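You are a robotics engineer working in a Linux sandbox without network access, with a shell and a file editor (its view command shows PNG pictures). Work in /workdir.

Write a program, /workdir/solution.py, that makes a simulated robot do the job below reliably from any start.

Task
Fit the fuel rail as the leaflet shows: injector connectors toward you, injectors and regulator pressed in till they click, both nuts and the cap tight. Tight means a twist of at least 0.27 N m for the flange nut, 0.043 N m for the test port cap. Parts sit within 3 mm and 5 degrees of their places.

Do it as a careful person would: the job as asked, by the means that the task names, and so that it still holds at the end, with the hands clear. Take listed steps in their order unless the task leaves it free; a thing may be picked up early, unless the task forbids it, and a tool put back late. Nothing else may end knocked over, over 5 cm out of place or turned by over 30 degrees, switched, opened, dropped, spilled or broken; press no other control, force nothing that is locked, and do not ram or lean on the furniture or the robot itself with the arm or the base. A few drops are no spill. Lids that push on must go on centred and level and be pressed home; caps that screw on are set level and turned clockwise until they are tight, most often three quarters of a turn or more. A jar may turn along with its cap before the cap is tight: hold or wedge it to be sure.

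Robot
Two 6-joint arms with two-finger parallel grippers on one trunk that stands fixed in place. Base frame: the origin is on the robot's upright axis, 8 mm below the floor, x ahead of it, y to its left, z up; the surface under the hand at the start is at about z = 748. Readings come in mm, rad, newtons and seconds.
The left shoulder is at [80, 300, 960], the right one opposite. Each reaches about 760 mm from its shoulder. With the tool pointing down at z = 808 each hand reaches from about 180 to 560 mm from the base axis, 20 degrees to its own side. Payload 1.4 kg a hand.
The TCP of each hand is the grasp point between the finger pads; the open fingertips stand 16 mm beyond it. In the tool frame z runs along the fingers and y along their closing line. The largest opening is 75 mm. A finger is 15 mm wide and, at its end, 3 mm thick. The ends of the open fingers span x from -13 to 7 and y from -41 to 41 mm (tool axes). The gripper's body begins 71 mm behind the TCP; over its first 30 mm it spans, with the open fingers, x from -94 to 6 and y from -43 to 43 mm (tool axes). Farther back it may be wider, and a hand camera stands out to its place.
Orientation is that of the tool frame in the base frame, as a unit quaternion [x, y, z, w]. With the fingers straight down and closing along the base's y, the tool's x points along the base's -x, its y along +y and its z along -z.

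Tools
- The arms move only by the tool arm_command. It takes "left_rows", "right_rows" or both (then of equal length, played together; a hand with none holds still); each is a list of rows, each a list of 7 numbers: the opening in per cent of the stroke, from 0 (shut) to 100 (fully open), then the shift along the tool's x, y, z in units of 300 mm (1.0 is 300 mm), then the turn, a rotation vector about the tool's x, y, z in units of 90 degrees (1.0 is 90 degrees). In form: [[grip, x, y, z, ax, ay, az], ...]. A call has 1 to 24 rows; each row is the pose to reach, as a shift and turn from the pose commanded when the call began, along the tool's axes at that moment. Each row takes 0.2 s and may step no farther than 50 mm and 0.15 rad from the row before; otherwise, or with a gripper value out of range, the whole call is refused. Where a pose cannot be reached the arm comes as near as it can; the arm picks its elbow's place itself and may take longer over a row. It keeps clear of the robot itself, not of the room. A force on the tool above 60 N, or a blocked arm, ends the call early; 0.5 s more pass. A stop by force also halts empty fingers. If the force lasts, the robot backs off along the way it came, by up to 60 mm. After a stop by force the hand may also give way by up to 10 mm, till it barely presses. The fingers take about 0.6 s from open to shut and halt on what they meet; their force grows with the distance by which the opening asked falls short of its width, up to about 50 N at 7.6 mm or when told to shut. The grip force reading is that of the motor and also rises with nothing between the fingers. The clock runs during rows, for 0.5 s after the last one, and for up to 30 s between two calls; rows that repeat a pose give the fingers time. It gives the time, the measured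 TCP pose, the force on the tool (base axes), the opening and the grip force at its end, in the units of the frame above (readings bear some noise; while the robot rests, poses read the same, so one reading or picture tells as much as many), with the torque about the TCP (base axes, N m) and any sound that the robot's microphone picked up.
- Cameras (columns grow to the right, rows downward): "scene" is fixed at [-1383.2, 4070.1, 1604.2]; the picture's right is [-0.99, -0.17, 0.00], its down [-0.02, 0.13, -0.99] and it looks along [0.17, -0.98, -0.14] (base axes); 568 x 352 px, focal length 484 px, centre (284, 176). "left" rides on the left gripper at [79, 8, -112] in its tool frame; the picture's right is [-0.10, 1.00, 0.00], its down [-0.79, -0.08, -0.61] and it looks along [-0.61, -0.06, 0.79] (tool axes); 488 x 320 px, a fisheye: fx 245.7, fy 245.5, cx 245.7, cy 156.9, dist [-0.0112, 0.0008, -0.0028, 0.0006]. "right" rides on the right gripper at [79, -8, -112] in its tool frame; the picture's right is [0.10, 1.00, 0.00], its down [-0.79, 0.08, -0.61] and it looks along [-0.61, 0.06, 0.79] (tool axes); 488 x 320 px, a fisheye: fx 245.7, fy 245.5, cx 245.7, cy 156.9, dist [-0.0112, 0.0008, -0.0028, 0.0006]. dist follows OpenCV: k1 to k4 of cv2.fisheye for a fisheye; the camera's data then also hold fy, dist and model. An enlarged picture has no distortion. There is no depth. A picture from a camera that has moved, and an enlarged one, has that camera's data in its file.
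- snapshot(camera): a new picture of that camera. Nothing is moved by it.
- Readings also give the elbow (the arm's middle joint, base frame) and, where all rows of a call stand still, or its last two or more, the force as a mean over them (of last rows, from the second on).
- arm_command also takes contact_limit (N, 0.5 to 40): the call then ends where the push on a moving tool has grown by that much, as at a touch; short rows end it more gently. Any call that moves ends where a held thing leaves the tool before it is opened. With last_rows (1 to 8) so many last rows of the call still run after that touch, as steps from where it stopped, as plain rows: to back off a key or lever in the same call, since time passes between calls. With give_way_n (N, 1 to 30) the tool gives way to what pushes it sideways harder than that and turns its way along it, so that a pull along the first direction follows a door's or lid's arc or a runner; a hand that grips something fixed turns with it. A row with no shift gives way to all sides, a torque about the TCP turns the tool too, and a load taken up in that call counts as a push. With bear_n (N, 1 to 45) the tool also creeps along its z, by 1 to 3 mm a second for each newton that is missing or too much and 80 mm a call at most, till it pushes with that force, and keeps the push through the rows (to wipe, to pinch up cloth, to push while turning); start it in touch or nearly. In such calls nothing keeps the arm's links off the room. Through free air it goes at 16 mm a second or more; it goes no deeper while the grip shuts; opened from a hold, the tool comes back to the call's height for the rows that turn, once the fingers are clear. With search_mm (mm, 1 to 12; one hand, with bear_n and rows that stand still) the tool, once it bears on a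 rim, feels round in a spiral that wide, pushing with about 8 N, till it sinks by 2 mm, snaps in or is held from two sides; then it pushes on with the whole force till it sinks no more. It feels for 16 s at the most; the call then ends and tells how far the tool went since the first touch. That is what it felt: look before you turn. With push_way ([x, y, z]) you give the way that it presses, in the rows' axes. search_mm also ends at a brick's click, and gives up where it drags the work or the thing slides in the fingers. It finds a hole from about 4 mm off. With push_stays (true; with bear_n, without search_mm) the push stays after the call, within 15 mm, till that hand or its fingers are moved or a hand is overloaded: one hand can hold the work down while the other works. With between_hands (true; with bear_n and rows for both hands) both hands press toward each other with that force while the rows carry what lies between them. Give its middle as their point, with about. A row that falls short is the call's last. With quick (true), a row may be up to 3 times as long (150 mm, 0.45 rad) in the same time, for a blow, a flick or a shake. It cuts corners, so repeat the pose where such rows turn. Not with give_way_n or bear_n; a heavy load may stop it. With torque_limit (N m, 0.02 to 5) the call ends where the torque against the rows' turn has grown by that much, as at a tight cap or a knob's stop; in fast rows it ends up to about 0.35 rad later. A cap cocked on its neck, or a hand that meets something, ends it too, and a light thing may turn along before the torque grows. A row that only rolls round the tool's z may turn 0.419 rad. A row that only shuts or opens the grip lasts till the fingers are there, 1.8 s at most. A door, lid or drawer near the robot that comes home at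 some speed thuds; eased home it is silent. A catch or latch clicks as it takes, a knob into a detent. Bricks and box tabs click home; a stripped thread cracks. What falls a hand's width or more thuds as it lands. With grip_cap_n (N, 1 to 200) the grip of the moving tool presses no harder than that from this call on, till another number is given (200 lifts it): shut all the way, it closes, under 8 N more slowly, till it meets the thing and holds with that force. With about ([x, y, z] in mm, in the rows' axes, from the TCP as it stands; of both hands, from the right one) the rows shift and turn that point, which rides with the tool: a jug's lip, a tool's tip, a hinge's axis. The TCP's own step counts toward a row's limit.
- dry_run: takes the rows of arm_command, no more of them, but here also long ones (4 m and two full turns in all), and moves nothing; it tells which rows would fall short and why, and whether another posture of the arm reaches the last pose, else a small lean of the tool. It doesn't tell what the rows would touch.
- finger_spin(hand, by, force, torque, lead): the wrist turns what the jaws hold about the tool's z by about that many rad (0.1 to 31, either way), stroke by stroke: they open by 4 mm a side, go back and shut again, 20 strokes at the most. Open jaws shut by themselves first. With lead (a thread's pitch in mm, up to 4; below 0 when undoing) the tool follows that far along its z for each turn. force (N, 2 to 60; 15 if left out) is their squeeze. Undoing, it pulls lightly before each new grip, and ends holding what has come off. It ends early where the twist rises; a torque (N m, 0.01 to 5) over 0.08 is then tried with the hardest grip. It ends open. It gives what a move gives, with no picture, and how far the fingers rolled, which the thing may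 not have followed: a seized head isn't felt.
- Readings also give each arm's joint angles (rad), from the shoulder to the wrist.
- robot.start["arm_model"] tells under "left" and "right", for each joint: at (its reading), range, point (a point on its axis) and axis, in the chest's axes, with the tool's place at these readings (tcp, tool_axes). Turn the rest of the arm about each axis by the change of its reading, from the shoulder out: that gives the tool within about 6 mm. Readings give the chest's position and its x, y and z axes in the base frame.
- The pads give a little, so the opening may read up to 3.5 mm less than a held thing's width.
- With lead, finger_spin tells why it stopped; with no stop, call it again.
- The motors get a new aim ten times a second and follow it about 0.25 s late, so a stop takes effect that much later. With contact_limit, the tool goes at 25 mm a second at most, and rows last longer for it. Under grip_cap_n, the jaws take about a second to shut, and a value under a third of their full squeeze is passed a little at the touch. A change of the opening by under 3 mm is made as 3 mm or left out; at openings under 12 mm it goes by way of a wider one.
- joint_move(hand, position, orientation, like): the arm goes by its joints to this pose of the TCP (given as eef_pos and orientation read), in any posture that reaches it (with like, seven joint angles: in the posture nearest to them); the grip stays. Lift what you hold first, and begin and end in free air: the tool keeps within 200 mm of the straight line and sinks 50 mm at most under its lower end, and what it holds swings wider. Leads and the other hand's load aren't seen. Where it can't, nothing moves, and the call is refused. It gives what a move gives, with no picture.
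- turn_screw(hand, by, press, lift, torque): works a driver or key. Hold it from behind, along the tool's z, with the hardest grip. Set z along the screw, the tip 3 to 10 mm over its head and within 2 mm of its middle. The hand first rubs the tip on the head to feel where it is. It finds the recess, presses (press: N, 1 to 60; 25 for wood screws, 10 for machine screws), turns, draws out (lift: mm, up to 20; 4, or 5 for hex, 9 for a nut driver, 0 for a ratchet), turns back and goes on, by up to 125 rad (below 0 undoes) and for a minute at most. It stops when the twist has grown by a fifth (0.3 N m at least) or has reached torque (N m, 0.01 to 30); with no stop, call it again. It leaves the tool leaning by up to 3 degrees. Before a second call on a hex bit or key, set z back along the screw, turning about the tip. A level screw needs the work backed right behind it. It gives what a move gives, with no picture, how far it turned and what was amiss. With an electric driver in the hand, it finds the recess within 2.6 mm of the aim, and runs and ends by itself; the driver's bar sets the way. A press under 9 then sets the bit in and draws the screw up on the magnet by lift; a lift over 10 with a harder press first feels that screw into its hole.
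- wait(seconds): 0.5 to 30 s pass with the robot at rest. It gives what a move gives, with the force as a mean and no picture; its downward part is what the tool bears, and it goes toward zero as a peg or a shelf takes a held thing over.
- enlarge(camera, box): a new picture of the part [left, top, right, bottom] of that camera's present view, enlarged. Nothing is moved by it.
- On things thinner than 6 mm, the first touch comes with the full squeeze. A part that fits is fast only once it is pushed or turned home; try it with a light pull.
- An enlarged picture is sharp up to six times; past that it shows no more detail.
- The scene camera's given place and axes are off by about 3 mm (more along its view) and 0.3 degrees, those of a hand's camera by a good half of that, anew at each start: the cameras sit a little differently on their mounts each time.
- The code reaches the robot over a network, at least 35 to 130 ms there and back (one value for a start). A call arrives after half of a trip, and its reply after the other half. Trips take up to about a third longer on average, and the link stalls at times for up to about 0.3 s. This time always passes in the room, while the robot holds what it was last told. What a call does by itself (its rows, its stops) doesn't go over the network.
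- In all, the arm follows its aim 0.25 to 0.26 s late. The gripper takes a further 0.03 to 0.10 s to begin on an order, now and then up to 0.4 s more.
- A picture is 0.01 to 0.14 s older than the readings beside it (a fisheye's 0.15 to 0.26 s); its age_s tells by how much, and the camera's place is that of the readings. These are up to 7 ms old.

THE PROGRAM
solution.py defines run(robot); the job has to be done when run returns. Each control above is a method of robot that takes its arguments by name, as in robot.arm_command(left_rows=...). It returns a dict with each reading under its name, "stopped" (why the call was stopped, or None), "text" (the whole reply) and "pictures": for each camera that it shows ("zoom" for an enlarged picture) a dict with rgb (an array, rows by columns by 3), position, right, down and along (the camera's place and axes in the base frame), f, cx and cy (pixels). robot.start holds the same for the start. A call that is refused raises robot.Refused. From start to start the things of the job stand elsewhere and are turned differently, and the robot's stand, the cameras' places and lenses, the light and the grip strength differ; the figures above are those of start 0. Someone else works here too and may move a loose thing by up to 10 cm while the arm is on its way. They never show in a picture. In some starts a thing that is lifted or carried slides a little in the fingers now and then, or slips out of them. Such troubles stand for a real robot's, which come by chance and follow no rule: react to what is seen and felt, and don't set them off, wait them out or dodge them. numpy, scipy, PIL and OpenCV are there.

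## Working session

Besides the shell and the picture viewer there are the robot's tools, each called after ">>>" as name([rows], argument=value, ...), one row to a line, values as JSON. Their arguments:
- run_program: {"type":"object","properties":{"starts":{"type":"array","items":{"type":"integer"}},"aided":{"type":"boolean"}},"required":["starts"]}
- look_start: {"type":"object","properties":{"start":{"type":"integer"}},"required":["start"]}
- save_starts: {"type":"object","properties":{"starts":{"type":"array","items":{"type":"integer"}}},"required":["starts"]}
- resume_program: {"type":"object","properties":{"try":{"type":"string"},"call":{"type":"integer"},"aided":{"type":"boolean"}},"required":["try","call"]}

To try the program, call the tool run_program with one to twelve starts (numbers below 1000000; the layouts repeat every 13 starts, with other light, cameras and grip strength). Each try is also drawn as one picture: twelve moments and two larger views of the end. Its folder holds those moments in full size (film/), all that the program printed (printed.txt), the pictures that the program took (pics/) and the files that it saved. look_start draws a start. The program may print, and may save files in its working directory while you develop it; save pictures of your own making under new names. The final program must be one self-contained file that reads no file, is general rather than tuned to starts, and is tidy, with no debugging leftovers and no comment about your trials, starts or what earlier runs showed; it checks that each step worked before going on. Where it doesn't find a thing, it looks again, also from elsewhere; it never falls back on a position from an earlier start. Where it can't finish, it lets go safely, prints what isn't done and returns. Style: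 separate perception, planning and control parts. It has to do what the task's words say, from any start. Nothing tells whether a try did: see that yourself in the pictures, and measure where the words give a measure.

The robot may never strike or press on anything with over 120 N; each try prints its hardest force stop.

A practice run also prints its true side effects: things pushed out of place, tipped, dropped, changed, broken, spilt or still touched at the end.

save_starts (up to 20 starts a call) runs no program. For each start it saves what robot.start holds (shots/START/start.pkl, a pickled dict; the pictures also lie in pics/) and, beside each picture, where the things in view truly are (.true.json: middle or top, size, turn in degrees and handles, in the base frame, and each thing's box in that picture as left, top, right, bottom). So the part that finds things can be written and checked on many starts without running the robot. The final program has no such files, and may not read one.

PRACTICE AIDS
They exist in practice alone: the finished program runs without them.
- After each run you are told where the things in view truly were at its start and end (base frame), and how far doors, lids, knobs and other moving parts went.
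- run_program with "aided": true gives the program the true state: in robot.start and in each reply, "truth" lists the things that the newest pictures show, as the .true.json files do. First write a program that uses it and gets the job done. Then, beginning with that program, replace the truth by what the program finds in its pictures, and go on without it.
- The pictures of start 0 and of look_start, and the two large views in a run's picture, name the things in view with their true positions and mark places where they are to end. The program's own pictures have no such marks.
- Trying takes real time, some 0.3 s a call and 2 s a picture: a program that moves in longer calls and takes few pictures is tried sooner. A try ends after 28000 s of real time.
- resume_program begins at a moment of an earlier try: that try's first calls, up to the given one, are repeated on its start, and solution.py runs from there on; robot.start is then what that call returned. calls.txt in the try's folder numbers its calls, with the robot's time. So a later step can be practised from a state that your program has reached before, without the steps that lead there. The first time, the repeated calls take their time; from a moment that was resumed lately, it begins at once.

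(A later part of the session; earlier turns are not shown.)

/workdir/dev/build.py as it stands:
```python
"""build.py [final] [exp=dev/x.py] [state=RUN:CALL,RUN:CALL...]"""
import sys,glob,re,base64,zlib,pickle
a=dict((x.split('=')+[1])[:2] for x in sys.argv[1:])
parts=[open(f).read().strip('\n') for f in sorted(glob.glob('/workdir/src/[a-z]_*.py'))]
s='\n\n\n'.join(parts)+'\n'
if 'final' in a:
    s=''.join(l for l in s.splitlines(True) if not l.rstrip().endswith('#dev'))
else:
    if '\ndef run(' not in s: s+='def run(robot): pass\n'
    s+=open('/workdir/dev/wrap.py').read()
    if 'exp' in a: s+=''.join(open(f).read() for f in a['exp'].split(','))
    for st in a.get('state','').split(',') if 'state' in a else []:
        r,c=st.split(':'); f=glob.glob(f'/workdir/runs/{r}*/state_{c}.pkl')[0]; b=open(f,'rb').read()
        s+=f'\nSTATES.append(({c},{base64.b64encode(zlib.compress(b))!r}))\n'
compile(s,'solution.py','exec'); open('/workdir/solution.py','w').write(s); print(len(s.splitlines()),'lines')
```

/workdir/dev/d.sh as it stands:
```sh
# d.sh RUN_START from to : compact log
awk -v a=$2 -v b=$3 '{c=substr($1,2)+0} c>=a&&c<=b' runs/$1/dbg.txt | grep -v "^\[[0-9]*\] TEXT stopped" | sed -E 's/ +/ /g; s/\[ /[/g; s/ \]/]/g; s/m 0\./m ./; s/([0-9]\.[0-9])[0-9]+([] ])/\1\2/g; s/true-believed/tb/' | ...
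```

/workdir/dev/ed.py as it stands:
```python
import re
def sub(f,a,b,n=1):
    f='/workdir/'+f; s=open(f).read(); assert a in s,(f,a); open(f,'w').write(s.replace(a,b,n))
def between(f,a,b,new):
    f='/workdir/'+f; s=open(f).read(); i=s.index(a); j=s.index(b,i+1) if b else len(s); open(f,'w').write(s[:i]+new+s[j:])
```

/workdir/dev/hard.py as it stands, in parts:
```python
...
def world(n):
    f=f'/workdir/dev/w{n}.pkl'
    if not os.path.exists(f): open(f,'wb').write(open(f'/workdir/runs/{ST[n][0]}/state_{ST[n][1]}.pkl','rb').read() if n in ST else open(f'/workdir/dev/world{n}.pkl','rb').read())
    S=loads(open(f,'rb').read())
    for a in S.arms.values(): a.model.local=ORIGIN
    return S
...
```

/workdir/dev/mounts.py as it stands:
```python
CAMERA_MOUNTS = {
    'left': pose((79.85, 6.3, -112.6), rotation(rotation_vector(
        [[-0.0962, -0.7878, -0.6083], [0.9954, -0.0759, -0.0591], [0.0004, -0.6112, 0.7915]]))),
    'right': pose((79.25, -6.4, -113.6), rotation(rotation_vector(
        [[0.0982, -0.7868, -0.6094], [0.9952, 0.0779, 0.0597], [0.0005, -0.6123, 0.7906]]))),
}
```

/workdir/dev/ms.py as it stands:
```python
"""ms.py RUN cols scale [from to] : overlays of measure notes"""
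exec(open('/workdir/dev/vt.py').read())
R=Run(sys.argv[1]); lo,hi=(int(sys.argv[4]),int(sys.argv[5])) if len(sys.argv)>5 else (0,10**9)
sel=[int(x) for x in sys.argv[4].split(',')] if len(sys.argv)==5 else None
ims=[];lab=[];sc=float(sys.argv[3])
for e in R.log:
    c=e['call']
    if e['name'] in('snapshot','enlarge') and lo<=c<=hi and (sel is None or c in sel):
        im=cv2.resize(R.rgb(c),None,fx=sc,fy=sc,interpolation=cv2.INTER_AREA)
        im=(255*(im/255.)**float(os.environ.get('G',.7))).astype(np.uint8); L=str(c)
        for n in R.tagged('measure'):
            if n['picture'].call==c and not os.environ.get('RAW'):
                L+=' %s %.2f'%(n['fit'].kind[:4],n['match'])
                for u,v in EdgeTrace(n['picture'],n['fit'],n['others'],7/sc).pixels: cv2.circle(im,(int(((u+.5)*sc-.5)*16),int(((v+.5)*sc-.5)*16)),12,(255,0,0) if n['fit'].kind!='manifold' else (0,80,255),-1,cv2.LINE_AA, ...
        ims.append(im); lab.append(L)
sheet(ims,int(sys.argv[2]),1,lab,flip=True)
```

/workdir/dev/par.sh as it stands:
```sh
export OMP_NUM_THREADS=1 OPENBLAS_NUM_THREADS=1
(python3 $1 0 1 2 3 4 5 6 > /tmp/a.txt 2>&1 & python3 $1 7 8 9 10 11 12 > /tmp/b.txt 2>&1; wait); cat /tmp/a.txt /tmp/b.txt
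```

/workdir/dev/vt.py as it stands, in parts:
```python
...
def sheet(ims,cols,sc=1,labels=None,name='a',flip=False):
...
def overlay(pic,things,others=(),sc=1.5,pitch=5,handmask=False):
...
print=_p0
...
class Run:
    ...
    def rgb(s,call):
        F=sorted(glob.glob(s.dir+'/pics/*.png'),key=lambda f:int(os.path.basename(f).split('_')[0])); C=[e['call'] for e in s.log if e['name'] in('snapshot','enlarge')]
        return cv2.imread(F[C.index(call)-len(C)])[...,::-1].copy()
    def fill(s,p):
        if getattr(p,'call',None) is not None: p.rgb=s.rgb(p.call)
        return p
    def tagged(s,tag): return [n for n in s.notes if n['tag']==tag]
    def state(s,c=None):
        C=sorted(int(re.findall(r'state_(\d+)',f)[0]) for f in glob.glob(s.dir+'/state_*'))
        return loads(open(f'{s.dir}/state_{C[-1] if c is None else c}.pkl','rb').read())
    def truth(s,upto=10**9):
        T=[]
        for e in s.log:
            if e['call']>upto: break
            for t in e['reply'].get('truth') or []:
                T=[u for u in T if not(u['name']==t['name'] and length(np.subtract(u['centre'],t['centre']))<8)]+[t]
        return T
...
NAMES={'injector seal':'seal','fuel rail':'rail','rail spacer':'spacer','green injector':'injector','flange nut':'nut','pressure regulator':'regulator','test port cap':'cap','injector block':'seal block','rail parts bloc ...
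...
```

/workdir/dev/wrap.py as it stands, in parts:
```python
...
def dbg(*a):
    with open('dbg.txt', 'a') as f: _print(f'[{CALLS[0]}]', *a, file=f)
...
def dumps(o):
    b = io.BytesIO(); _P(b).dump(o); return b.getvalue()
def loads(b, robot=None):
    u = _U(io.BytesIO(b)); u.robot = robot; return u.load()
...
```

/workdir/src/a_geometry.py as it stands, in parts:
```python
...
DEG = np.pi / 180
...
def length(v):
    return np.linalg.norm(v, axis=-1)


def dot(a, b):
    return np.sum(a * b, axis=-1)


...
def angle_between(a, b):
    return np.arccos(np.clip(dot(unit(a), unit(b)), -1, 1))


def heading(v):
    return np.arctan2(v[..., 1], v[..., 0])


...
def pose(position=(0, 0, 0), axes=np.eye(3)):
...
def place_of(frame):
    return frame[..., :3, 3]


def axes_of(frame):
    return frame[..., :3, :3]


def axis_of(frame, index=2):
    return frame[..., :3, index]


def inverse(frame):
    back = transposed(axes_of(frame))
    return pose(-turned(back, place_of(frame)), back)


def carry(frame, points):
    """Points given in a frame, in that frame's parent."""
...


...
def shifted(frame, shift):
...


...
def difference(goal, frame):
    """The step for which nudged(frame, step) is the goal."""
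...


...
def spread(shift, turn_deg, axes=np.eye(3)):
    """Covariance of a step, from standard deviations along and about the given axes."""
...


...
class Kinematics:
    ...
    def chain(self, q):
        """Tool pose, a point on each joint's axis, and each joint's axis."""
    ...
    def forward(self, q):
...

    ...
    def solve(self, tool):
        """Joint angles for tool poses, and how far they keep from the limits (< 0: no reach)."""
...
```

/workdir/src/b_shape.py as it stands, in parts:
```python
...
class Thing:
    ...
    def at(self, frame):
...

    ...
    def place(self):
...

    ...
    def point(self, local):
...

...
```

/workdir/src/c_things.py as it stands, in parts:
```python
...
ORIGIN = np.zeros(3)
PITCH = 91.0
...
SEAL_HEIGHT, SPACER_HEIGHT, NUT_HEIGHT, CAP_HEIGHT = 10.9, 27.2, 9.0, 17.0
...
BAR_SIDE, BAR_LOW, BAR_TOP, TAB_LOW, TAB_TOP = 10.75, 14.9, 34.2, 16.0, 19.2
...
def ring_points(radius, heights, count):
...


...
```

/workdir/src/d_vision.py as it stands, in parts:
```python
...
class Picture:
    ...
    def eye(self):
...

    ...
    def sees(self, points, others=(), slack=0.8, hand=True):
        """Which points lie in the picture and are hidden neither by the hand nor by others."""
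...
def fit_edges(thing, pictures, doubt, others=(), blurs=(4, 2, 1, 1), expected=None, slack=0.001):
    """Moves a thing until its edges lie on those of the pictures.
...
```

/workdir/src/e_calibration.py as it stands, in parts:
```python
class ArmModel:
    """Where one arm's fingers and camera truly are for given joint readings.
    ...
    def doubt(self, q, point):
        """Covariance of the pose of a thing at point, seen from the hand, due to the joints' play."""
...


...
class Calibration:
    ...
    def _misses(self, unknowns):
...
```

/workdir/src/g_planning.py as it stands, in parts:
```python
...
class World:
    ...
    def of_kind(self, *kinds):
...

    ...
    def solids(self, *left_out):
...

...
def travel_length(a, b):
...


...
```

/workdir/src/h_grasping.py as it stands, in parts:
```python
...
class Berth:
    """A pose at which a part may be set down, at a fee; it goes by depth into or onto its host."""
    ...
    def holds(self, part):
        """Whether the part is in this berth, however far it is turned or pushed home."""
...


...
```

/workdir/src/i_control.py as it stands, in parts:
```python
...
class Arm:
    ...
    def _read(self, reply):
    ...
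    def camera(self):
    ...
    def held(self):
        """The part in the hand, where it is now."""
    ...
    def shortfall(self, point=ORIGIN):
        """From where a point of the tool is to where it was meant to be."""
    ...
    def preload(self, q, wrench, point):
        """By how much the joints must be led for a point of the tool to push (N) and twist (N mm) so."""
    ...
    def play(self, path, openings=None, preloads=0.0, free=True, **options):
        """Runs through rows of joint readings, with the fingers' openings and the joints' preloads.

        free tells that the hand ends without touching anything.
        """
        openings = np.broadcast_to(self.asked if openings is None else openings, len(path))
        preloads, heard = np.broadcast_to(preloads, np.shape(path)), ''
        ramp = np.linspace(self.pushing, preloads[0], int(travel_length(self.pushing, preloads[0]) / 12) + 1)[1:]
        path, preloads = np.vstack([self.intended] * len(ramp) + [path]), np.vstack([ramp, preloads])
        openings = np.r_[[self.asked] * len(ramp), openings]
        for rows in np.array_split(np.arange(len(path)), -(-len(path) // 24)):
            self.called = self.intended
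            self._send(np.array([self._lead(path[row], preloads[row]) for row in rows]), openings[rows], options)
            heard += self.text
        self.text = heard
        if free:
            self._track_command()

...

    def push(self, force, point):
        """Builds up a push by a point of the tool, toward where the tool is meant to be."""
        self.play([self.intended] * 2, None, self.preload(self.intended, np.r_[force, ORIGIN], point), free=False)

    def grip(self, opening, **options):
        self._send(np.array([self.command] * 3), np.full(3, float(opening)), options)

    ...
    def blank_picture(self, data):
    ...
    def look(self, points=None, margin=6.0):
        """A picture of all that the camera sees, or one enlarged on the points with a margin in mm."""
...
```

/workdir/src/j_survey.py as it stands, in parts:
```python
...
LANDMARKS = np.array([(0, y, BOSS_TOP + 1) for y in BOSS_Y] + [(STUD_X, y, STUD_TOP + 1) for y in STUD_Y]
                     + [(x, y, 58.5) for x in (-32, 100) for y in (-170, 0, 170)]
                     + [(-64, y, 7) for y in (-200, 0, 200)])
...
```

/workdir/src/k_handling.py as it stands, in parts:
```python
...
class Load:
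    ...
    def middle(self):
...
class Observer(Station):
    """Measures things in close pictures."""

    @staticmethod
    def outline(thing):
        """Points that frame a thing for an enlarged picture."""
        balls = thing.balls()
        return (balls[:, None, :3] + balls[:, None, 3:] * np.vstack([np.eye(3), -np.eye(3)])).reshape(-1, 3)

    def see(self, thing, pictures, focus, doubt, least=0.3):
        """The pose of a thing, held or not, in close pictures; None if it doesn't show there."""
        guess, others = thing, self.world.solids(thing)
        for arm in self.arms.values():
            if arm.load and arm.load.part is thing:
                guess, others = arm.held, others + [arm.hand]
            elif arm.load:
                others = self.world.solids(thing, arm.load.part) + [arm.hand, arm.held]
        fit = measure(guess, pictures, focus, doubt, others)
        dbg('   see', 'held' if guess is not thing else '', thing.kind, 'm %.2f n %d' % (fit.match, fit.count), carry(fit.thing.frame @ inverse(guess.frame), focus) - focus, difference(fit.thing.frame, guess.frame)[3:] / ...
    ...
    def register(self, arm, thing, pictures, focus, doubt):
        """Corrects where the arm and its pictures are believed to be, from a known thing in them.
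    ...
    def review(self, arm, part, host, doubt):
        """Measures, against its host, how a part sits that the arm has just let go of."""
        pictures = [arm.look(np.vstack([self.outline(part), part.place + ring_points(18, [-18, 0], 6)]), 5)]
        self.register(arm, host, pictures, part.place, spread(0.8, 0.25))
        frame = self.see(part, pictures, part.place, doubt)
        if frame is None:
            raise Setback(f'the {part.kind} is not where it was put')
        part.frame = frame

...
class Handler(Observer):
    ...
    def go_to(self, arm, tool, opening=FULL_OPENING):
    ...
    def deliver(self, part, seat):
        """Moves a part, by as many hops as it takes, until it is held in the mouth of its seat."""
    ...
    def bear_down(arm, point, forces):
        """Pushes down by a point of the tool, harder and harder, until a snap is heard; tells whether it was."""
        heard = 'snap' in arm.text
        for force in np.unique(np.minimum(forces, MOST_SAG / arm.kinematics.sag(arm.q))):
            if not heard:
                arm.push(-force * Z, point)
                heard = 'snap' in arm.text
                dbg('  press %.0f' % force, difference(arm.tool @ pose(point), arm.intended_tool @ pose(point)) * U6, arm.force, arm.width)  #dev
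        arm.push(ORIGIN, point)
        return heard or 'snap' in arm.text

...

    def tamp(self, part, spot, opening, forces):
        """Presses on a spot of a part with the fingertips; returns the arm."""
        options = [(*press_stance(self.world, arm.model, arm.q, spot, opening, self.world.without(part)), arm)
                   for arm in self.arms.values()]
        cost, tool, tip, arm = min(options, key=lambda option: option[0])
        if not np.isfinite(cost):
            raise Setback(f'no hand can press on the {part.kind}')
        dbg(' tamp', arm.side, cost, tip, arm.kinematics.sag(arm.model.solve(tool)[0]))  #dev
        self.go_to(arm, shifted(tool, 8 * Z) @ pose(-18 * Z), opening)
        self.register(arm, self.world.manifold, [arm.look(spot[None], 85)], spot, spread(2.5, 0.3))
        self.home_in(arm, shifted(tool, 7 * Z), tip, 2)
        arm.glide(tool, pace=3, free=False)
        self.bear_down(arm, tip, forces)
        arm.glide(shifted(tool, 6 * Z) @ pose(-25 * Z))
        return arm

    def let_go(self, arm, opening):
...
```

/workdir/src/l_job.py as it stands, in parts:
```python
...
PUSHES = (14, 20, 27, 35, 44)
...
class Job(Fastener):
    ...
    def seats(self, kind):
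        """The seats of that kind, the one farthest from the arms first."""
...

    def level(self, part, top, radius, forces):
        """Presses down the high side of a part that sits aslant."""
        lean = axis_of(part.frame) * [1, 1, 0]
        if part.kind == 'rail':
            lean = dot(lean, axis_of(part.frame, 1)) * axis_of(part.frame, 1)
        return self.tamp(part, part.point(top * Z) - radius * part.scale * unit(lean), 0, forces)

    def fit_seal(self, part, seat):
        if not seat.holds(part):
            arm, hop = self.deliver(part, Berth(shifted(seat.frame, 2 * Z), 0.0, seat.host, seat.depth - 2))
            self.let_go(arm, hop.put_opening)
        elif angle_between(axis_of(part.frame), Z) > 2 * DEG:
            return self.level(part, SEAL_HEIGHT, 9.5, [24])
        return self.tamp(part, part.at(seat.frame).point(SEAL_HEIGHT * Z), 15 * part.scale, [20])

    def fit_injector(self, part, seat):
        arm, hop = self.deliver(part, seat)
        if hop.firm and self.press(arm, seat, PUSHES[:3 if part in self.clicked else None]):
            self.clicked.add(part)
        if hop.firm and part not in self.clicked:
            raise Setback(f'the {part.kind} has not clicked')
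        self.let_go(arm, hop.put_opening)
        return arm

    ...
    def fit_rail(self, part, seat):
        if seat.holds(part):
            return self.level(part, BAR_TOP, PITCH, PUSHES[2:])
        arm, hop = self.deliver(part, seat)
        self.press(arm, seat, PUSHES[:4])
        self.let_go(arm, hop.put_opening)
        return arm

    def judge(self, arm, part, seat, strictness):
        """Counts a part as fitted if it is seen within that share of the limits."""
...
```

```bash
cd /workdir && python3 - <<'E'
exec(open('/workdir/dev/ed.py').read())
sub('src/i_control.py',"int(travel_length(self.pushing, preloads[0]) / 12) + 1)[1:]","int(travel_length(self.pushing, preloads[0]) / 4) + 2)[1:-1]")
between('src/i_control.py',"    def push(self","    def grip(",'''    def push(self, forces, point):
        """Pushes by a point of the tool with one force after the other, from where the tool is meant to be."""
        wrenches = np.pad([*forces, forces[-1]], ((0, 0), (0, 3)))
        self.play([self.intended] * len(wrenches), None, self.preload(self.intended, wrenches, point), free=False)

''')
sub('src/k_handling.py',"arm.push(-force * Z, point)","arm.push([-force * Z], point)")
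sub('src/k_handling.py',"arm.push(ORIGIN, point)","arm.push([ORIGIN], point)")
sub('src/k_handling.py',"""        self.register(arm, host, pictures, part.place, spread(0.8, 0.25))
""","""        wide = [arm.look(part.place[None], 85)] if part.kind == 'nut' else []
        self.register(arm, host, pictures + wide, part.place, spread(0.8, 0.25))
""")
sub('src/k_handling.py','''    def tamp(self, part, spot, opening, forces):
        """Presses on a spot of a part with the fingertips; returns the arm."""''','''    def tamp(self, part, spot, opening, forces, rub=0.0):
        """Presses on a spot of a part with the fingertips; returns the arm.

        With the force rub, they first push it toward all sides, so that it slips off any rim.
        """''')
sub('src/k_handling.py',"""        self.bear_down(arm, tip, forces)
""","""        if rub:
            arm.push(ring_points(0.6 * rub, [-rub] * 2, 10), tip)
            dbg('  rubbed', arm.shortfall(tip), arm.force)  #dev
        self.bear_down(arm, tip, forces)
""")
sub('src/l_job.py',"""        elif angle_between(axis_of(part.frame), Z) > 2 * DEG:
            return self.level(part, SEAL_HEIGHT, 9.5, [24])
        return self.tamp(part, part.at(seat.frame).point(SEAL_HEIGHT * Z), 15 * part.scale, [20])
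""","""        return self.tamp(part, part.at(seat.frame).point(SEAL_HEIGHT * Z), 15 * part.scale, [16], rub=8)
""")
between('src/l_job.py',"    def level(","    def fit_seal(","")
sub('src/l_job.py',"""            return self.level(part, BAR_TOP, PITCH, PUSHES[2:])
""","""            high_end = np.sign(axis_of(part.frame, 1)[2]) * PITCH
            return self.tamp(part, part.point((0, high_end, BAR_TOP)), 0, PUSHES[2:])
""")
E
cat > dev/x11.py <<'E'

def experiment(robot, S):
    S.__dict__.setdefault('clicked', set())
    for k, (part, seat) in enumerate(zip(S.world.of_kind('seal'), S.seats('seal'))):
        off = ring_points(1.0, [0], 4)[k]
        arm, hop = S.deliver(part, Berth(shifted(seat.frame, 2 * Z + off), 0.0, seat.host, seat.depth - 2))
        S.let_go(arm, hop.put_opening); S.judge(arm, part, seat, 0.001)
        for _ in range(2):
            arm = S.tamp(part, part.at(seat.frame).point(SEAL_HEIGHT * Z), 15 * part.scale, [16], rub=8)
            S.judge(arm, part, seat, .55)
            if part in S.fitted: break
E
python3 dev/build.py exp=dev/x11.py state=048_start33:129
```

```text
3082 lines
```

>>> resume_program(try="048_start33", call=129, aided=true)

```text
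start 33: the program ran to its end; ended at 622 s after 146 calls; force stops 0; side effects: none; picture: runs/049_start33/film.png
truly, at the start (base frame, mm): injector seal middle [378.0, 291.0, 772.0], turned -85.0 degrees; injector seal middle [437.0, 296.0, 772.0], turned -85.0 degrees; injector seal middle [496.0, 302.0, 772.0], turned -85.0 degrees; injector seal middle [555.0, 307.0, 772.0], turned -85.0 degrees; fuel rail middle [414.0, -12.0, 763.0], turned -80.0 degrees; rail spacer middle [407.0, -294.0, 772.0], turned -82.0 degrees; rail spacer middle [466.0, -285.0, 772.0], turned -82.0 degrees; green injector middle [520.0, 181.0, 754.0], turned 68.0 degrees; green injector middle [659.0, 173.0, 750.0], turned -94.0 degrees; green injector middle [495.0, 366.0, 750.0], turned -149.0 degrees; green injector middle [384.0, 381.0, 750.0], turned 117.0 degrees; flange nut middle [416.0, -356.0, 764.0], turned -82.0 degrees; flange nut middle [475.0, -348.0, 764.0], turned -82.0 degrees; pressure regulator middle [697.0, -127.0, 759.0], turned -2.0 degrees; test port cap middle [538.0, -339.0, 768.0], turned -82.0 degrees; nut driver middle [548.0, -473.0, 812.0], turned -88.0 degrees
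truly, at the end (base frame, mm): injector seal middle [528.0, 21.0, 810.0], turned -129.0 degrees; injector seal middle [535.0, -62.0, 811.0], turned -114.0 degrees; injector seal middle [543.0, -147.0, 810.0], turned -109.0 degrees; injector seal middle [520.0, 105.0, 810.0], turned 35.0 degrees; fuel rail middle [414.0, -12.0, 763.0], turned -80.0 degrees; rail spacer middle [407.0, -294.0, 772.0], turned -82.0 degrees; rail spacer middle [466.0, -285.0, 772.0], turned -82.0 degrees; green injector middle [520.0, 181.0, 754.0], turned 68.0 degrees; green injector middle [659.0, 173.0, 750.0], turned -94.0 degrees; green injector middle [495.0, 366.0, 750.0], turned -149.0 degrees; green injector middle [384.0, 381.0, 750.0], turned 117.0 degrees; flange nut middle [416.0, -356.0, 764.0], turned -82.0 degrees; flange nut middle [475.0, -348.0, 764.0], turned -82.0 degrees; pressure regulator middle [697.0, -127.0, 759.0], turned -2.0 degrees; test port cap middle [538.0, -339.0, 768.0], turned -82.0 degrees; injector block middle [469.0, 265.0, 754.0], turned -85.0 degrees
```

```bash
cd /workdir && grep -E "RESULT|rubbed|press|TEXT|Error|see  seal" runs/049*/dbg.txt | sed -E 's/ +/ /g; s/true-believed/tb/' | cut -c1-120
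```

```text
[131] see seal m 0.84 n 325 [ 2.92 0.08 -3.96] [0.01 0.08 0. ]
[133] see seal m 0.80 n 399 [0.11 0.9 0.14] [ 0.01 0.07 -0.02]
[150] see seal m 0.81 n 402 [ 0.27 -0.68 1.55] [-0.39 -0.58 0. ]
[150] RESULT 1.7 mm 0.7 deg seal tb [-3.23 5.05 3.63] yaw -129 tilt 1
[155] rubbed [-0.05 1.19 2.54] [-7.9 4.7 8. ]
[156] press 16 [-0.54 -0.52 -6.82 -0.03 0.58 0.26] [-3.4 2.3 16.1] 13.3
[159] see seal m 0.77 n 352 [ 0.91 -0.59 0.27] [ 0.35 0.76 -0. ]
[159] RESULT 1.1 mm 0.8 deg seal tb [-1.23 4.05 0.63] yaw -129 tilt 0
[161] see seal m 0.85 n 282 [ 3.46 0.91 -3.68] [ 0.01 0.08 -0. ]
[163] see seal m 0.86 n 337 [-0.17 0.29 -0.71] [ 0.02 0.08 -0. ]
[181] see seal m 0.83 n 302 [ 0.27 -0.55 1.04] [4.1 6.07 0. ]
[181] RESULT 1.2 mm 7.3 deg seal tb [-2.83 4.31 2.63] yaw -116 tilt 7
[186] rubbed [-2.92 0.01 7.15] [ 6.3 -2.8 1.6]
[187] press 16 [ 2.31 1.49 -10.69 0.25 -0.71 0.45] [ 0.2 1.5 12. ] 13.3
[190] see seal m 0.84 n 293 [ 1.16 -0.11 1.42] [ 9.21 -1.4 -0.01]
[190] RESULT 1.8 mm 9.3 deg seal tb [-2.83 4.31 2.63] yaw -113 tilt 10
[195] rubbed [-3.46 -1. 6.29] [ 1.8 -0.4 3.2]
[196] press 16 [ 2.76 1.92 -8.99 0.55 -0.48 0.26] [-6.1 4.9 12.3] 13.3
[199] see seal m 0.84 n 274 [1.32 0.09 1. ] [ 5.97 -2.35 -0. ]
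[199] RESULT 1.7 mm 6.4 deg seal tb [-1.83 4.31 1.63] yaw -114 tilt 7
[201] see seal m 0.88 n 235 [ 4.01 0.96 -3.84] [ 0.03 0.08 -0. ]
[203] see seal m 0.86 n 285 [-0.11 0.08 -1.09] [-0.02 0.08 0. ]
[221] see seal m 0.85 n 255 [-0.06 -0.91 2.24] [ 2.79 1.81 -0. ]
[221] RESULT 2.4 mm 3.3 deg seal tb [-3.42 3.57 2.63] yaw -116 tilt 3
[228] rubbed [0.14 5.67 4.1 ] [-8.2 -0.4 4.3]
[229] press 16 [-1.44 -4.14 -6.79 -1.26 0.27 0.25] [-5.5 -2.6 13.4] 13.3
[232] see seal m 0.42 n 397 [-0.07 0.35 0.03] [ 0.25 -3.39 0.02]
[232] RESULT 0.4 mm 3.4 deg seal tb [-1.42 2.57 4.63] yaw -106 tilt 24
[237] rubbed [0.75 1.26 2.4 ] [-1.8 1.6 9.7]
[238] press 16 [-1.85 -0.82 -4.87 -0.24 0.6 0.36] [-0.7 -1.1 18.2] 13.7
[241] see seal m 0.79 n 402 [ 0.8 -0.28 0.28] [0.15 0.93 0. ]
[241] RESULT 0.9 mm 0.9 deg seal tb [-1.42 2.57 0.63] yaw -109 tilt 0
[244] see seal m 0.74 n 350 [ 0.24 1. -2.92] [-0.01 0.01 0. ]
[246] see seal m 0.77 n 431 [ 0.14 0.04 -0.5 ] [ 0.06 0.07 -0. ]
[265] see seal m 0.78 n 428 [-0.38 -0.5 0.5 ] [0.12 0.41 0. ]
[265] RESULT 0.8 mm 0.4 deg seal tb [-1.64 3.79 3.63] yaw 35 tilt 1
[271] rubbed [-0.06 2.12 3.22] [ 4.9 -1.2 8.8]
[272] press 16 [-0.72 -1.07 -6.65 -0.07 0.54 -0.46] [-4.4 1.7 14. ] 14.1
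[275] see seal m 0.81 n 412 [ 1.1 0.66 -0.06] [ 0.02 0.9 -0. ]
[275] RESULT 1.3 mm 0.9 deg seal tb [-1.64 4.79 0.63] yaw 35 tilt 0
```

```bash
cd /workdir && RAW=1 python3 dev/ms.py 049 4 0.6 150,159,181,190,199,221,232,241
```

```text
(no output)
```

View /workdir/pics/a.png

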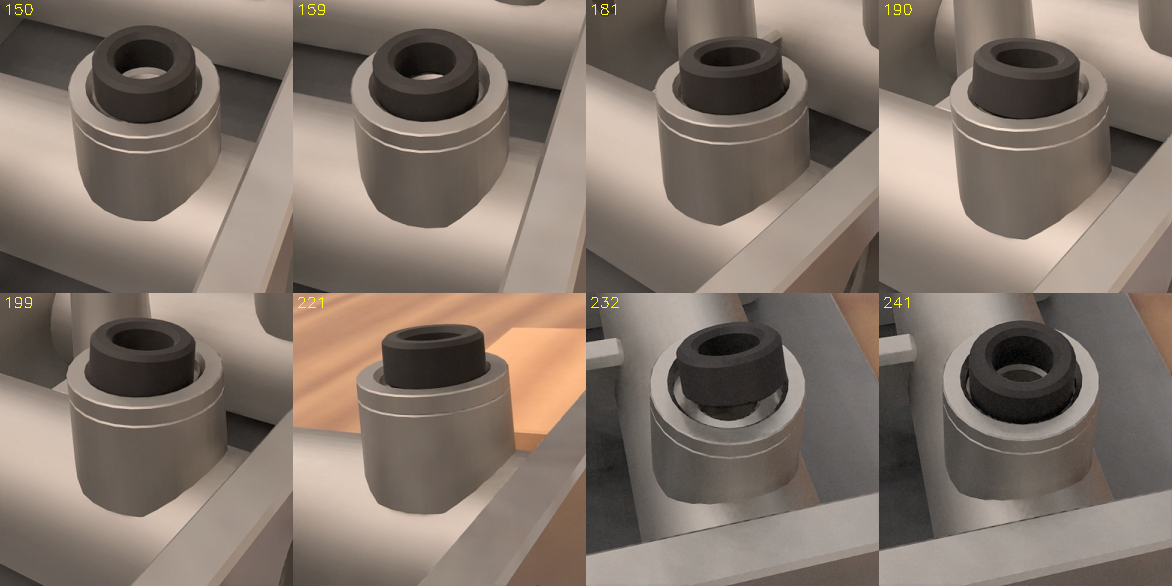

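```bash
cd /workdir && cat > dev/x11.py <<'E'

def experiment(robot, S):
    S.__dict__.setdefault('clicked', set())
    for k, (part, seat) in enumerate(zip(S.world.of_kind('seal'), S.seats('seal'))):
        off = ring_points(1.0, [0], 4)[k]
        arm, hop = S.deliver(part, Berth(shifted(seat.frame, 2 * Z + off), 0.0, seat.host, seat.depth - 2))
        pt = place_of(arm.load.frame)
        arm.push([*ring_points(2.5, [-1.5, -3], 8), -6 * Z], pt); dbg('  rubbed', arm.held.place - place_of(seat.frame), arm.force)
        arm.push([ORIGIN], pt)
        S.let_go(arm, hop.put_opening); S.judge(arm, part, seat, 0.001)
        for _ in range(2):
            arm = S.tamp(part, part.at(seat.frame).point(SEAL_HEIGHT * Z), 15 * part.scale, [20])
            S.judge(arm, part, seat, .55)
            if part in S.fitted: break
E
python3 dev/build.py exp=dev/x11.py state=048_start33:129
```

```text
3085 lines
```

>>> resume_program(try="048_start33", call=129, aided=true)

```text
start 33: the program ran to its end; ended at 589 s after 131 calls; force stops 0; side effects: none; picture: runs/050_start33/film.png
truly, at the start (base frame, mm): injector seal middle [378.0, 291.0, 772.0], turned -85.0 degrees; injector seal middle [437.0, 296.0, 772.0], turned -85.0 degrees; injector seal middle [496.0, 302.0, 772.0], turned -85.0 degrees; injector seal middle [555.0, 307.0, 772.0], turned -85.0 degrees; fuel rail middle [414.0, -12.0, 763.0], turned -80.0 degrees; rail spacer middle [407.0, -294.0, 772.0], turned -82.0 degrees; rail spacer middle [466.0, -285.0, 772.0], turned -82.0 degrees; green injector middle [520.0, 181.0, 754.0], turned 68.0 degrees; green injector middle [659.0, 173.0, 750.0], turned -94.0 degrees; green injector middle [495.0, 366.0, 750.0],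 turned -149.0 degrees; green injector middle [384.0, 381.0, 750.0], turned 117.0 degrees; flange nut middle [416.0, -356.0, 764.0], turned -82.0 degrees; flange nut middle [475.0, -348.0, 764.0], turned -82.0 degrees; pressure regulator middle [697.0, -127.0, 759.0], turned -2.0 degrees; test port cap middle [538.0, -339.0, 768.0], turned -82.0 degrees; nut driver middle [548.0, -473.0, 812.0], turned -88.0 degrees
truly, at the end (base frame, mm): injector seal middle [527.0, 20.0, 810.0], turned -130.0 degrees; injector seal middle [535.0, -63.0, 810.0], turned -116.0 degrees; injector seal middle [542.0, -146.0, 810.0], turned -117.0 degrees; injector seal middle [520.0, 105.0, 810.0], turned 35.0 degrees; fuel rail middle [414.0, -12.0, 763.0], turned -80.0 degrees; rail spacer middle [407.0, -294.0, 772.0], turned -82.0 degrees; rail spacer middle [466.0, -285.0, 772.0], turned -82.0 degrees; green injector middle [520.0, 181.0, 754.0], turned 68.0 degrees; green injector middle [659.0, 173.0, 750.0], turned -94.0 degrees; green injector middle [495.0, 366.0, 750.0], turned -149.0 degrees; green injector middle [384.0, 381.0, 750.0], turned 117.0 degrees; flange nut middle [416.0, -356.0, 764.0], turned -82.0 degrees; flange nut middle [475.0, -348.0, 764.0], turned -82.0 degrees; pressure regulator middle [697.0, -127.0, 759.0], turned -2.0 degrees; test port cap middle [538.0, -339.0, 768.0], turned -82.0 degrees; injector block middle [469.0, 265.0, 754.0], turned -85.0 degrees
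```

```bash
cd /workdir && grep -E "RESULT|rubbed|press|TEXT|Error" runs/050*/dbg.txt | sed -E 's/ +/ /g; s/true-believed/tb/' | cut -c1-120
```

```text
[147] rubbed [ 1.22 1.48 -0.01] [ 1. 0.5 12.7]
[152] RESULT 2.3 mm 0.2 deg seal tb [-2.23 4.05 3.63] yaw -130 tilt 0
[157] press 20 [-0.94 1.98 -7.85 0.33 0.23 0.32] [-2.3 3.1 22. ] 13.3
[160] RESULT 1.1 mm 0.9 deg seal tb [-2.23 3.05 0.63] yaw -130 tilt 0
[179] rubbed [1.72 1.87 1.26] [-6.2 3.9 5.7]
[184] RESULT 3.1 mm 4.4 deg seal tb [-0.83 4.31 2.63] yaw -115 tilt 5
[190] press 20 [-0.73 2.42 -9.53 0.52 0.44 0.39] [-8.4 6.4 21.6] 13.7
[193] RESULT 1.2 mm 0.7 deg seal tb [-1.83 3.31 0.63] yaw -116 tilt 0
[211] rubbed [-1.25 -0.29 -1.47] [-0.7 2.6 12.4]
[216] RESULT 2.7 mm 0.8 deg seal tb [-3.42 3.57 3.63] yaw -115 tilt 1
[223] press 20 [-0.9 -0.13 -6.11 0.03 0.13 -0.04] [-1. -0.4 19.8] 14.1
[226] RESULT 0.7 mm 0.6 deg seal tb [-2.42 3.57 0.63] yaw -117 tilt 0
[246] rubbed [-0.8 1.33 -2.59] [ 4.3 -3. 10.4]
[251] RESULT 1.1 mm 0.6 deg seal tb [-2.64 4.79 3.63] yaw 36 tilt 1
[257] press 20 [-0.68 0.79 -7.62 0.31 0.39 -0.03] [-4.7 1.3 18.8] 14.1
[260] RESULT 0.9 mm 1.0 deg seal tb [-1.64 4.79 0.63] yaw 35 tilt 0
```

```bash
cd /workdir && python3 - <<'E'
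exec(open('/workdir/dev/ed.py').read())
between('src/k_handling.py','    def tamp(self','        options = [(*press_stance','''    @staticmethod
    def wiggle(arm):
        """Pushes the load lightly down and toward all sides, so that it finds the middle of its hole."""
        arm.push([*ring_points(2.5, [-1.5, -3], 8), -6 * Z, -6 * Z, ORIGIN], place_of(arm.load.frame))

    def tamp(self, part, spot, opening, forces, bias=ORIGIN):
        """Presses on a spot of a part with the fingertips, biased square to their closing line; returns the arm."""
''')
between('src/k_handling.py',"        if rub:\n","        self.bear_down(arm, tip, forces)","")
sub('src/k_handling.py',"        self.go_to(arm, shifted(tool, 8 * Z) @ pose(-18 * Z), opening)\n","""        tool = shifted(tool, bias - dot(bias, axis_of(tool, 1)) * axis_of(tool, 1))
        self.go_to(arm, shifted(tool, 8 * Z) @ pose(-18 * Z), opening)
""")
between('src/l_job.py',"    def fit_seal(","    def fit_injector(",'''    def fit_seal(self, part, seat):
        top, opening = part.at(seat.frame).point(SEAL_HEIGHT * Z), 15 * part.scale
        if seat.holds(part):
            return self.tamp(part, top, opening, PUSHES[1:4], np.clip(-25 * axis_of(part.frame) * [1, 1, 0], -3, 3))
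        arm, hop = self.deliver(part, Berth(shifted(seat.frame, 2 * Z), 0.0, seat.host, seat.depth - 2))
        self.wiggle(arm)
        self.let_go(arm, hop.put_opening)
        return self.tamp(part, top, opening, [22])

''')
E
cat > dev/se.py <<'E'
exec(open('/workdir/dev/vt.py').read())
for d in sorted(glob.glob(f'/workdir/runs/{sys.argv[1]}*')):
    R=Run(os.path.basename(d)+'/'); c=min(int(re.findall(r'state_(\d+)',f)[0]) for f in glob.glob(d+'/state_*')); W=R.state(c).world; T=R.truth(c); o=[]
    def err(p,loc): 
        C=[np.array(t['centre']) for t in T if NAMES.get(t['name'])==p.kind]; x=p.point(loc)
        return min((k-x for k in C),key=length,default=np.full(3,99.))
    off=np.mean([err(p,p.shape.middle) for p in W.of_kind('seal','spacer')],0)
    for p in W.of_kind('injector','regulator'):
        e=err(p,p.shape.middle)-off; o.append('%s%.0f'%(p.kind[0],length(e))+(str(e.round().astype(int))+'@%d,%d'%tuple(p.middle[:2]) if length(e)>5 else ''))
    print(d[-7:],off.round(),' '.join(o),'n',len(R.tagged('inspect')))
E
python3 dev/se.py 048
```

```text
start25 [-1.  5.  1.] i4 i5 i6[ 3 -3 -4]@422,402 i5 r3 n 10
start27 [-1. -1. -3.] i2 i5 i8[-8 -1 -1]@562,-197 i8[-7 -4 -2]@531,133 r9[-8  1 -2]@590,-413 n 12
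start28 [ 2. -2. -1.] i4 i5 i4 i19[ -2   0 -19]@577,94 r2 n 14
start29 [ 2. -2.  0.] i2 i6[ 3 -2 -5]@506,338 i7[ 4 -1 -5]@280,258 i6[ 1 -2 -5]@663,284 r1 n 12
start31 [-1. -2. -1.] i3 i3 i3 i3 r3 n 14
start32 [ 5. -2. -2.] i4 i3 i3 i3 r3 n 26
start33 [-2.  5.  0.] i4 i4 i4 i4 r5 n 14
start34 [ 3.  1. -3.] i2 i3 i2 i2 r3 n 10
start35 [-0.  3. -1.] i4 i5[ 1 -2 -5]@354,492 i5[ 1 -2 -5]@290,456 i5[ 0 -3 -4]@608,210 r5 n 29
start36 [ 2. -5. -1.] i4 i6[ 1 -5 -3]@440,208 i5[ 1 -4 -3]@283,260 i5 r3 n 10
start39 [ 0. -0.  0.] i3 i3 i3 i4 r4 n 24
start43 [ 1. -0. -0.] i4 i6[ 4  0 -4]@306,210 i4 i4 r1 n 10
```

```bash
cd /workdir && python3 - <<'E'
exec(open('/workdir/dev/vt.py').read())
R=Run('048_start27'); S=R.state(130); W=S.world; T=R.truth(130)
print(W.scale,[ (t['size']) for t in T if t['name']=='fuel rail'], [(t['name'][:9],t['centre'],t['yaw'],t['tilt']) for t in T if 'green' in t['name'] or 'manif' in t['name']])
for p in W.of_kind('injector','regulator','rail','cap'): print(p.kind,p.middle.round(),end='; ')
print(W.manifold.point((32.55,0,0)))
N=[n for n in R.tagged('inspect')]
ims=[overlay(R.fill(n['pictures'][-1]),[n['thing'],W.manifold],(),1,6) for n in N[-8:]]
sheet(ims,4,.6,['%d %.2f'%(n['call'],n['merit']) for n in N[-8:]])
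E
W=130 sh dev/d.sh 048_start27 360 470 | grep -E "plan|see  inj|SETB" | head -20
```

```text
0.9537236769977216 [[367.0, 66.0, 47.0]] [('green inj', [554.0, -199.0, 754.0], 13.0, 92), ('green inj', [448.0, -65.0, 757.0], 136.0, 90), ('green inj', [248.0, 157.0, 749.0], -60.0, 90), ('green inj', [524.0, 129.0, 749.0], 170.0, 90)]
cap [ 391. -558.  768.]; rail [ 313. -207.  766.]; injector [450. -63. 759.]; injector [250. 162. 753.]; injector [ 563. -197.  758.]; injector [532. 134. 753.]; regulator [ 591. -413.  762.]; [ 448.04 -253.98  743.29]
[363] plan injector 4.4 Lw22@0,28(29/5>30/5)ly514,59 Rw22@0,29(49/24>44/0)boss Rw22@-1,37(0/0>0/0)
[373] SETBACK the injector is not between the fingers
[377] plan injector 4.3 Lw22@0,28(14/1>15/5)ly399,81 Rw22@0,29(49/24>44/0)boss Rw22@-1,37(0/0>0/0)
[385] SETBACK the injector is not between the fingers
[389] plan injector 4.3 Lw22@0,28(13/3>15/5)ly399,81 Rw22@0,29(49/24>44/0)boss Rw22@-1,37(0/0>0/0)
[397] SETBACK the injector is not between the fingers
[401] plan injector 4.2 Lw22@0,32(3/2>5/5)ly399,81 Rw22@0,29(49/24>44/0)boss Rw22@-1,37(0/0>0/0)
[405] SETBACK the injector is not where it was
[413] plan injector 4.6 Lw22@0,28(30/4>30/5)ly514,59 Rw22@0,29(49/24>44/0)boss Rw22@-1,37(0/0>0/0)
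[427] plan injector 2.8 Rw22@0,29(49/24>44/0)boss Rw22@-1,37(0/0>0/0)
[455] plan injector 1.1 Rw22@-1,37(0/0>0/0)
[470] plan injector 5.2 Rw22@0,21(5/5>9/9)ly435,-458 Rw40@-8,45(30/5>59/0)boss Rw22@-1,37(0/0>0/0)
```

View /workdir/pics/a.png

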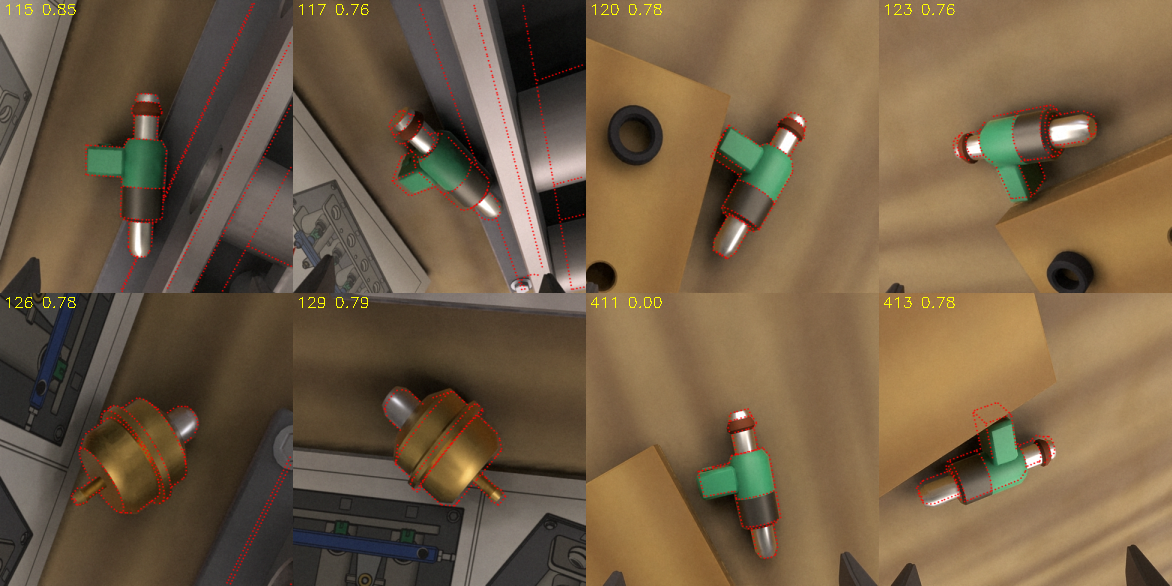

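```bash
cd /workdir && python3 - <<'E'
exec(open('/workdir/dev/vt.py').read())
np.set_printoptions(precision=1)
for d in sorted(glob.glob(f'/workdir/runs/048*')):
    R=Run(os.path.basename(d)+'/'); c=min(int(re.findall(r'state_(\d+)',f)[0]) for f in glob.glob(d+'/state_*')); S=R.state(c); o={}
    for n in R.tagged('measure'):
        if n['thing'].kind=='manifold' and n['doubt'][0,0]>4:
            side=R.by[n['picture'].call]['kw']['camera']; o.setdefault(side,[]).append(length(carry(n['fit'].frame@inverse(n['thing'].frame),n['focus'])-n['focus']))
    C=S.calibration; r={}
    for side,q,seen,w in C.sightings:
        e=inverse(C.models[side].camera(q))@C.manifold.frame; r.setdefault(side,[]).append(length(w@difference(pose(place_of(seen)*C.manifold.scale,axes_of(seen)),e)))
    T=[t['size'][0]/384.1 for t in R.truth(c) if t['name']=='fuel rail']
    print(d[-2:],'s%.3f/%.3f'%(C.manifold.scale,T[0]),*['%s med %.1f max %.1f chi %.1f %.1f mount %s|'%(k[0],np.median(o[k]),max(o[k]),np.median(r[k]),max(r[k]),C.models[k].errors[9:12]) for k in ('left','right')])
E
```

```text
25 s0.976/0.976 l med 1.3 max 2.8 chi 2.2 5.1 mount [ 0.   0.3 -1.6]| r med 2.4 max 3.5 chi 2.8 5.4 mount [-1.  -0.1  0.4]|
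27 s0.954/0.955 l med 2.5 max 3.0 chi 2.7 4.4 mount [-0.8  0.2 -1.9]| r med 2.5 max 4.2 chi 3.5 7.2 mount [-0.5 -0.7 -0.7]|
28 s0.873/0.872 l med 2.1 max 2.5 chi 2.5 3.8 mount [-0.5  0.4 -2.7]| r med 1.9 max 2.5 chi 1.9 3.1 mount [-0.4 -0.  -1.4]|
29 s0.930/0.927 l med 1.3 max 3.2 chi 1.6 2.8 mount [ 0.  -0.5 -1. ]| r med 1.4 max 2.5 chi 2.2 3.5 mount [-0.2 -0.7 -2.1]|
31 s0.870/0.870 l med 0.8 max 3.6 chi 2.0 2.8 mount [-0.3 -0.2 -1.6]| r med 1.3 max 3.5 chi 1.9 3.7 mount [-0.2 -0.3 -1. ]|
32 s0.883/0.885 l med 1.7 max 4.1 chi 2.6 4.2 mount [-1.8 -0.  -1.1]| r med 2.4 max 4.9 chi 2.7 4.3 mount [-1.4 -0.1 -0.3]|
33 s0.919/0.919 l med 2.3 max 5.1 chi 2.4 4.2 mount [-1.3  0.6 -1. ]| r med 2.0 max 2.9 chi 1.9 3.4 mount [-0.3  0.1 -1.6]|
34 s0.886/0.885 l med 1.8 max 2.8 chi 2.6 7.1 mount [-0.6 -0.3 -3.3]| r med 1.6 max 2.1 chi 2.4 4.4 mount [-0.1 -0.  -1.6]|
35 s0.875/0.877 l med 3.0 max 4.1 chi 2.4 5.2 mount [-0.8  0.  -1.8]| r med 2.1 max 2.8 chi 2.4 3.8 mount [-1.2 -0.1 -1. ]|
36 s0.996/0.997 l med 1.3 max 2.4 chi 2.3 3.2 mount [-0.1  0.  -1.8]| r med 3.5 max 5.3 chi 2.9 7.0 mount [-1.2 -0.1  1. ]|
39 s1.000/0.997 l med 1.3 max 2.5 chi 2.7 3.7 mount [-0.5  0.1 -2.2]| r med 1.4 max 2.3 chi 2.0 3.4 mount [ 0.  -0.4 -2.5]|
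43 s0.997/0.997 l med 1.0 max 1.6 chi 2.1 3.1 mount [-0.4 -0.1 -1.2]| r med 1.8 max 2.2 chi 2.2 3.9 mount [-0.7 -0.1 -1.1]|
```

```bash
cd /workdir && cat > dev/cal2.py <<'E'
exec(open('/workdir/dev/vt.py').read())
D=sorted(glob.glob(f'/workdir/runs/048*'))
for i in map(int,sys.argv[1:]):
    if i>=len(D): continue
    d=D[i]; R=Run(os.path.basename(d)+'/'); c=min(int(re.findall(r'state_(\d+)',f)[0]) for f in glob.glob(d+'/state_*')); S=R.state(c); C=S.calibration; M=C.manifold; out=[(*s,0) for s in C.sightings]
    c0=R.tagged('sight')[-1]['call']; P=[]; last={}; col={'left':None,'right':None}
    wide={n['picture'].call:n for n in R.tagged('measure') if n['thing'].kind=='manifold' and n['doubt'][0,0]>4}
    for e in R.log:
        if e['name']=='arm_command':
            a=S.arms['left' if 'left_rows' in e['kw'] else 'right']; a._read(e['reply'])
        if e['name']=='snapshot' and c0<e['call']<=c:
            a=S.arms[e['kw']['camera']]; a.model.local=ORIGIN; dd=dict(e['reply']['pictures'][a.side]); dd['rgb']=R.rgb(e['call']); P.append((a.side,a.q.copy(),a.blank_picture(dd),S.world.solids()[1:],1))
        if e['call'] in wide:
            n=wide[e['call']]; a=S.arms[e['kw']['camera']]; a.model.local=ORIGIN; q=a.model.solve(n['picture'].camera@inverse(a.model.mount))[0]
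            if not any(o.kind=='rail' and o.place[2]>M.place[2]+20 for o in n['others']): P.append((a.side,q,R.fill(n['picture']),n['others'],2))
    for side,q,p,others,tag in P:
        if p.sees(M.point(LANDMARKS)).mean()<.25 or length(p.eye-M.place)>520: continue
        f=fit_edges(M,[p],spread(8,1.5),others,blurs=(5,3,2,1.5,1,1) if tag==1 else (12,8,5,3,2,1.5,1,1))
        if f.match>.42 and f.count>250:
            cov=4*np.linalg.inv(f.information)+C.models[side].doubt(q,M.place); ax=np.kron(np.eye(2),axes_of(p.camera)); seen=inverse(p.camera)@f.thing.frame
            out.append((side,q,pose(place_of(seen)/M.scale,axes_of(seen)),np.linalg.cholesky(np.linalg.inv(ax.T@cov@ax)).T,tag))
    open(f'/workdir/dev/cal_{i}.pkl','wb').write(dumps((C,out))); print(i,len(out),end='; ')
E
sh dev/par.sh dev/cal2.py
cat > dev/cal3.py <<'E'
exec(open('/workdir/dev/vt.py').read())
def grav(m,q):
    tool,P,A=m.kinematics.chain(q); H=place_of(tool)+axes_of(tool)@np.array([-35.,0,-110])
    masses=[(2,(P[...,1,:]+P[...,2,:])/2,1.2),(3,(P[...,2,:]+P[...,3,:])/2,1.),(4,P[...,4,:],.5),(6,H,1.)]
    t=np.zeros(np.shape(q))
    for n,c,w in masses: t[...,:n]+=dot(np.cross(c[...,None,:]-P[...,:n,:],-w*9.81*Z),A[...,:n,:])/1000
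    return t
G=np.zeros(6)
ArmModel.tool=lambda s,q: shifted(s.kinematics.forward(q+s.offsets+s.G*(grav(s,q)-grav(s,s.start))+s.K*(q-s.start)),s.shift+s.local)@s.flange
for i in map(int,sys.argv[1:]):
    if i>11: continue
    C,out=loads(open(f'/workdir/dev/cal_{i}.pkl','rb').read()); C.sightings=[o[:4] for o in out]; M=C.manifold; ms=list(C.models.values())
    x0=np.r_[M.place,heading(axis_of(M.frame,0))/DEG,100*M.scale,np.concatenate([m.errors/m.PRIOR for m in ms])]; r=[]
    for mode in range(3):
        def f(x):
            for k,m in enumerate(ms): m.local=ORIGIN; m.G=x[35:41]*np.array([1,.1,.1,1,1,1])*DEG*(mode==1); m.K=x[35+6*k:41+6*k]*DEG*(mode==2)
            return np.r_[C._misses(x[:35]),x[35:]]
        s=least_squares(f,np.r_[x0,np.zeros(12)],method='lm'); r.append('%.1f'%(2*s.cost/len(out))+(str(s.x[36:41].round(2)) if mode==1 else ''))
    print(i,len(out),*r)
E
sh dev/par.sh dev/cal3.py
```

```text
0 41; 1 37; 2 32; 3 42; 4 52; 5 43; 6 42; 7 48; 8 28; 9 40; 10 44; 11 34; 0 41 7.9 7.7[0.15 0.59 0.06 0.09 1.28] 7.2
1 37 16.4 14.2[0.74 2.04 0.09 0.49 0.89] 14.0
2 32 7.1 5.8[0.2  1.31 0.12 0.76 0.73] 5.5
3 42 6.8 5.7[0.35 0.8  0.15 0.44 1.12] 5.2
4 52 5.7 5.0[0.3  0.54 0.14 0.48 1.03] 4.8
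5 43 10.2 9.2[0.18 1.47 0.15 0.17 1.8 ] 9.1
6 42 8.0 7.3[0.05 1.29 0.11 0.19 1.45] 7.2
7 48 7.8 6.5[ 0.51  0.44 -0.03  0.64  2.17] 5.9
8 28 7.2 5.9[ 0.34 -0.33  0.21  0.86  0.89] 5.4
9 40 8.4 7.7[0.18 1.01 0.1  0.15 1.98] 7.6
10 44 6.7 5.8[ 0.15 -0.12  0.33  0.49  1.89] 5.7
11 34 6.9 6.0[0.24 0.65 0.17 0.47 0.75] 5.4
```

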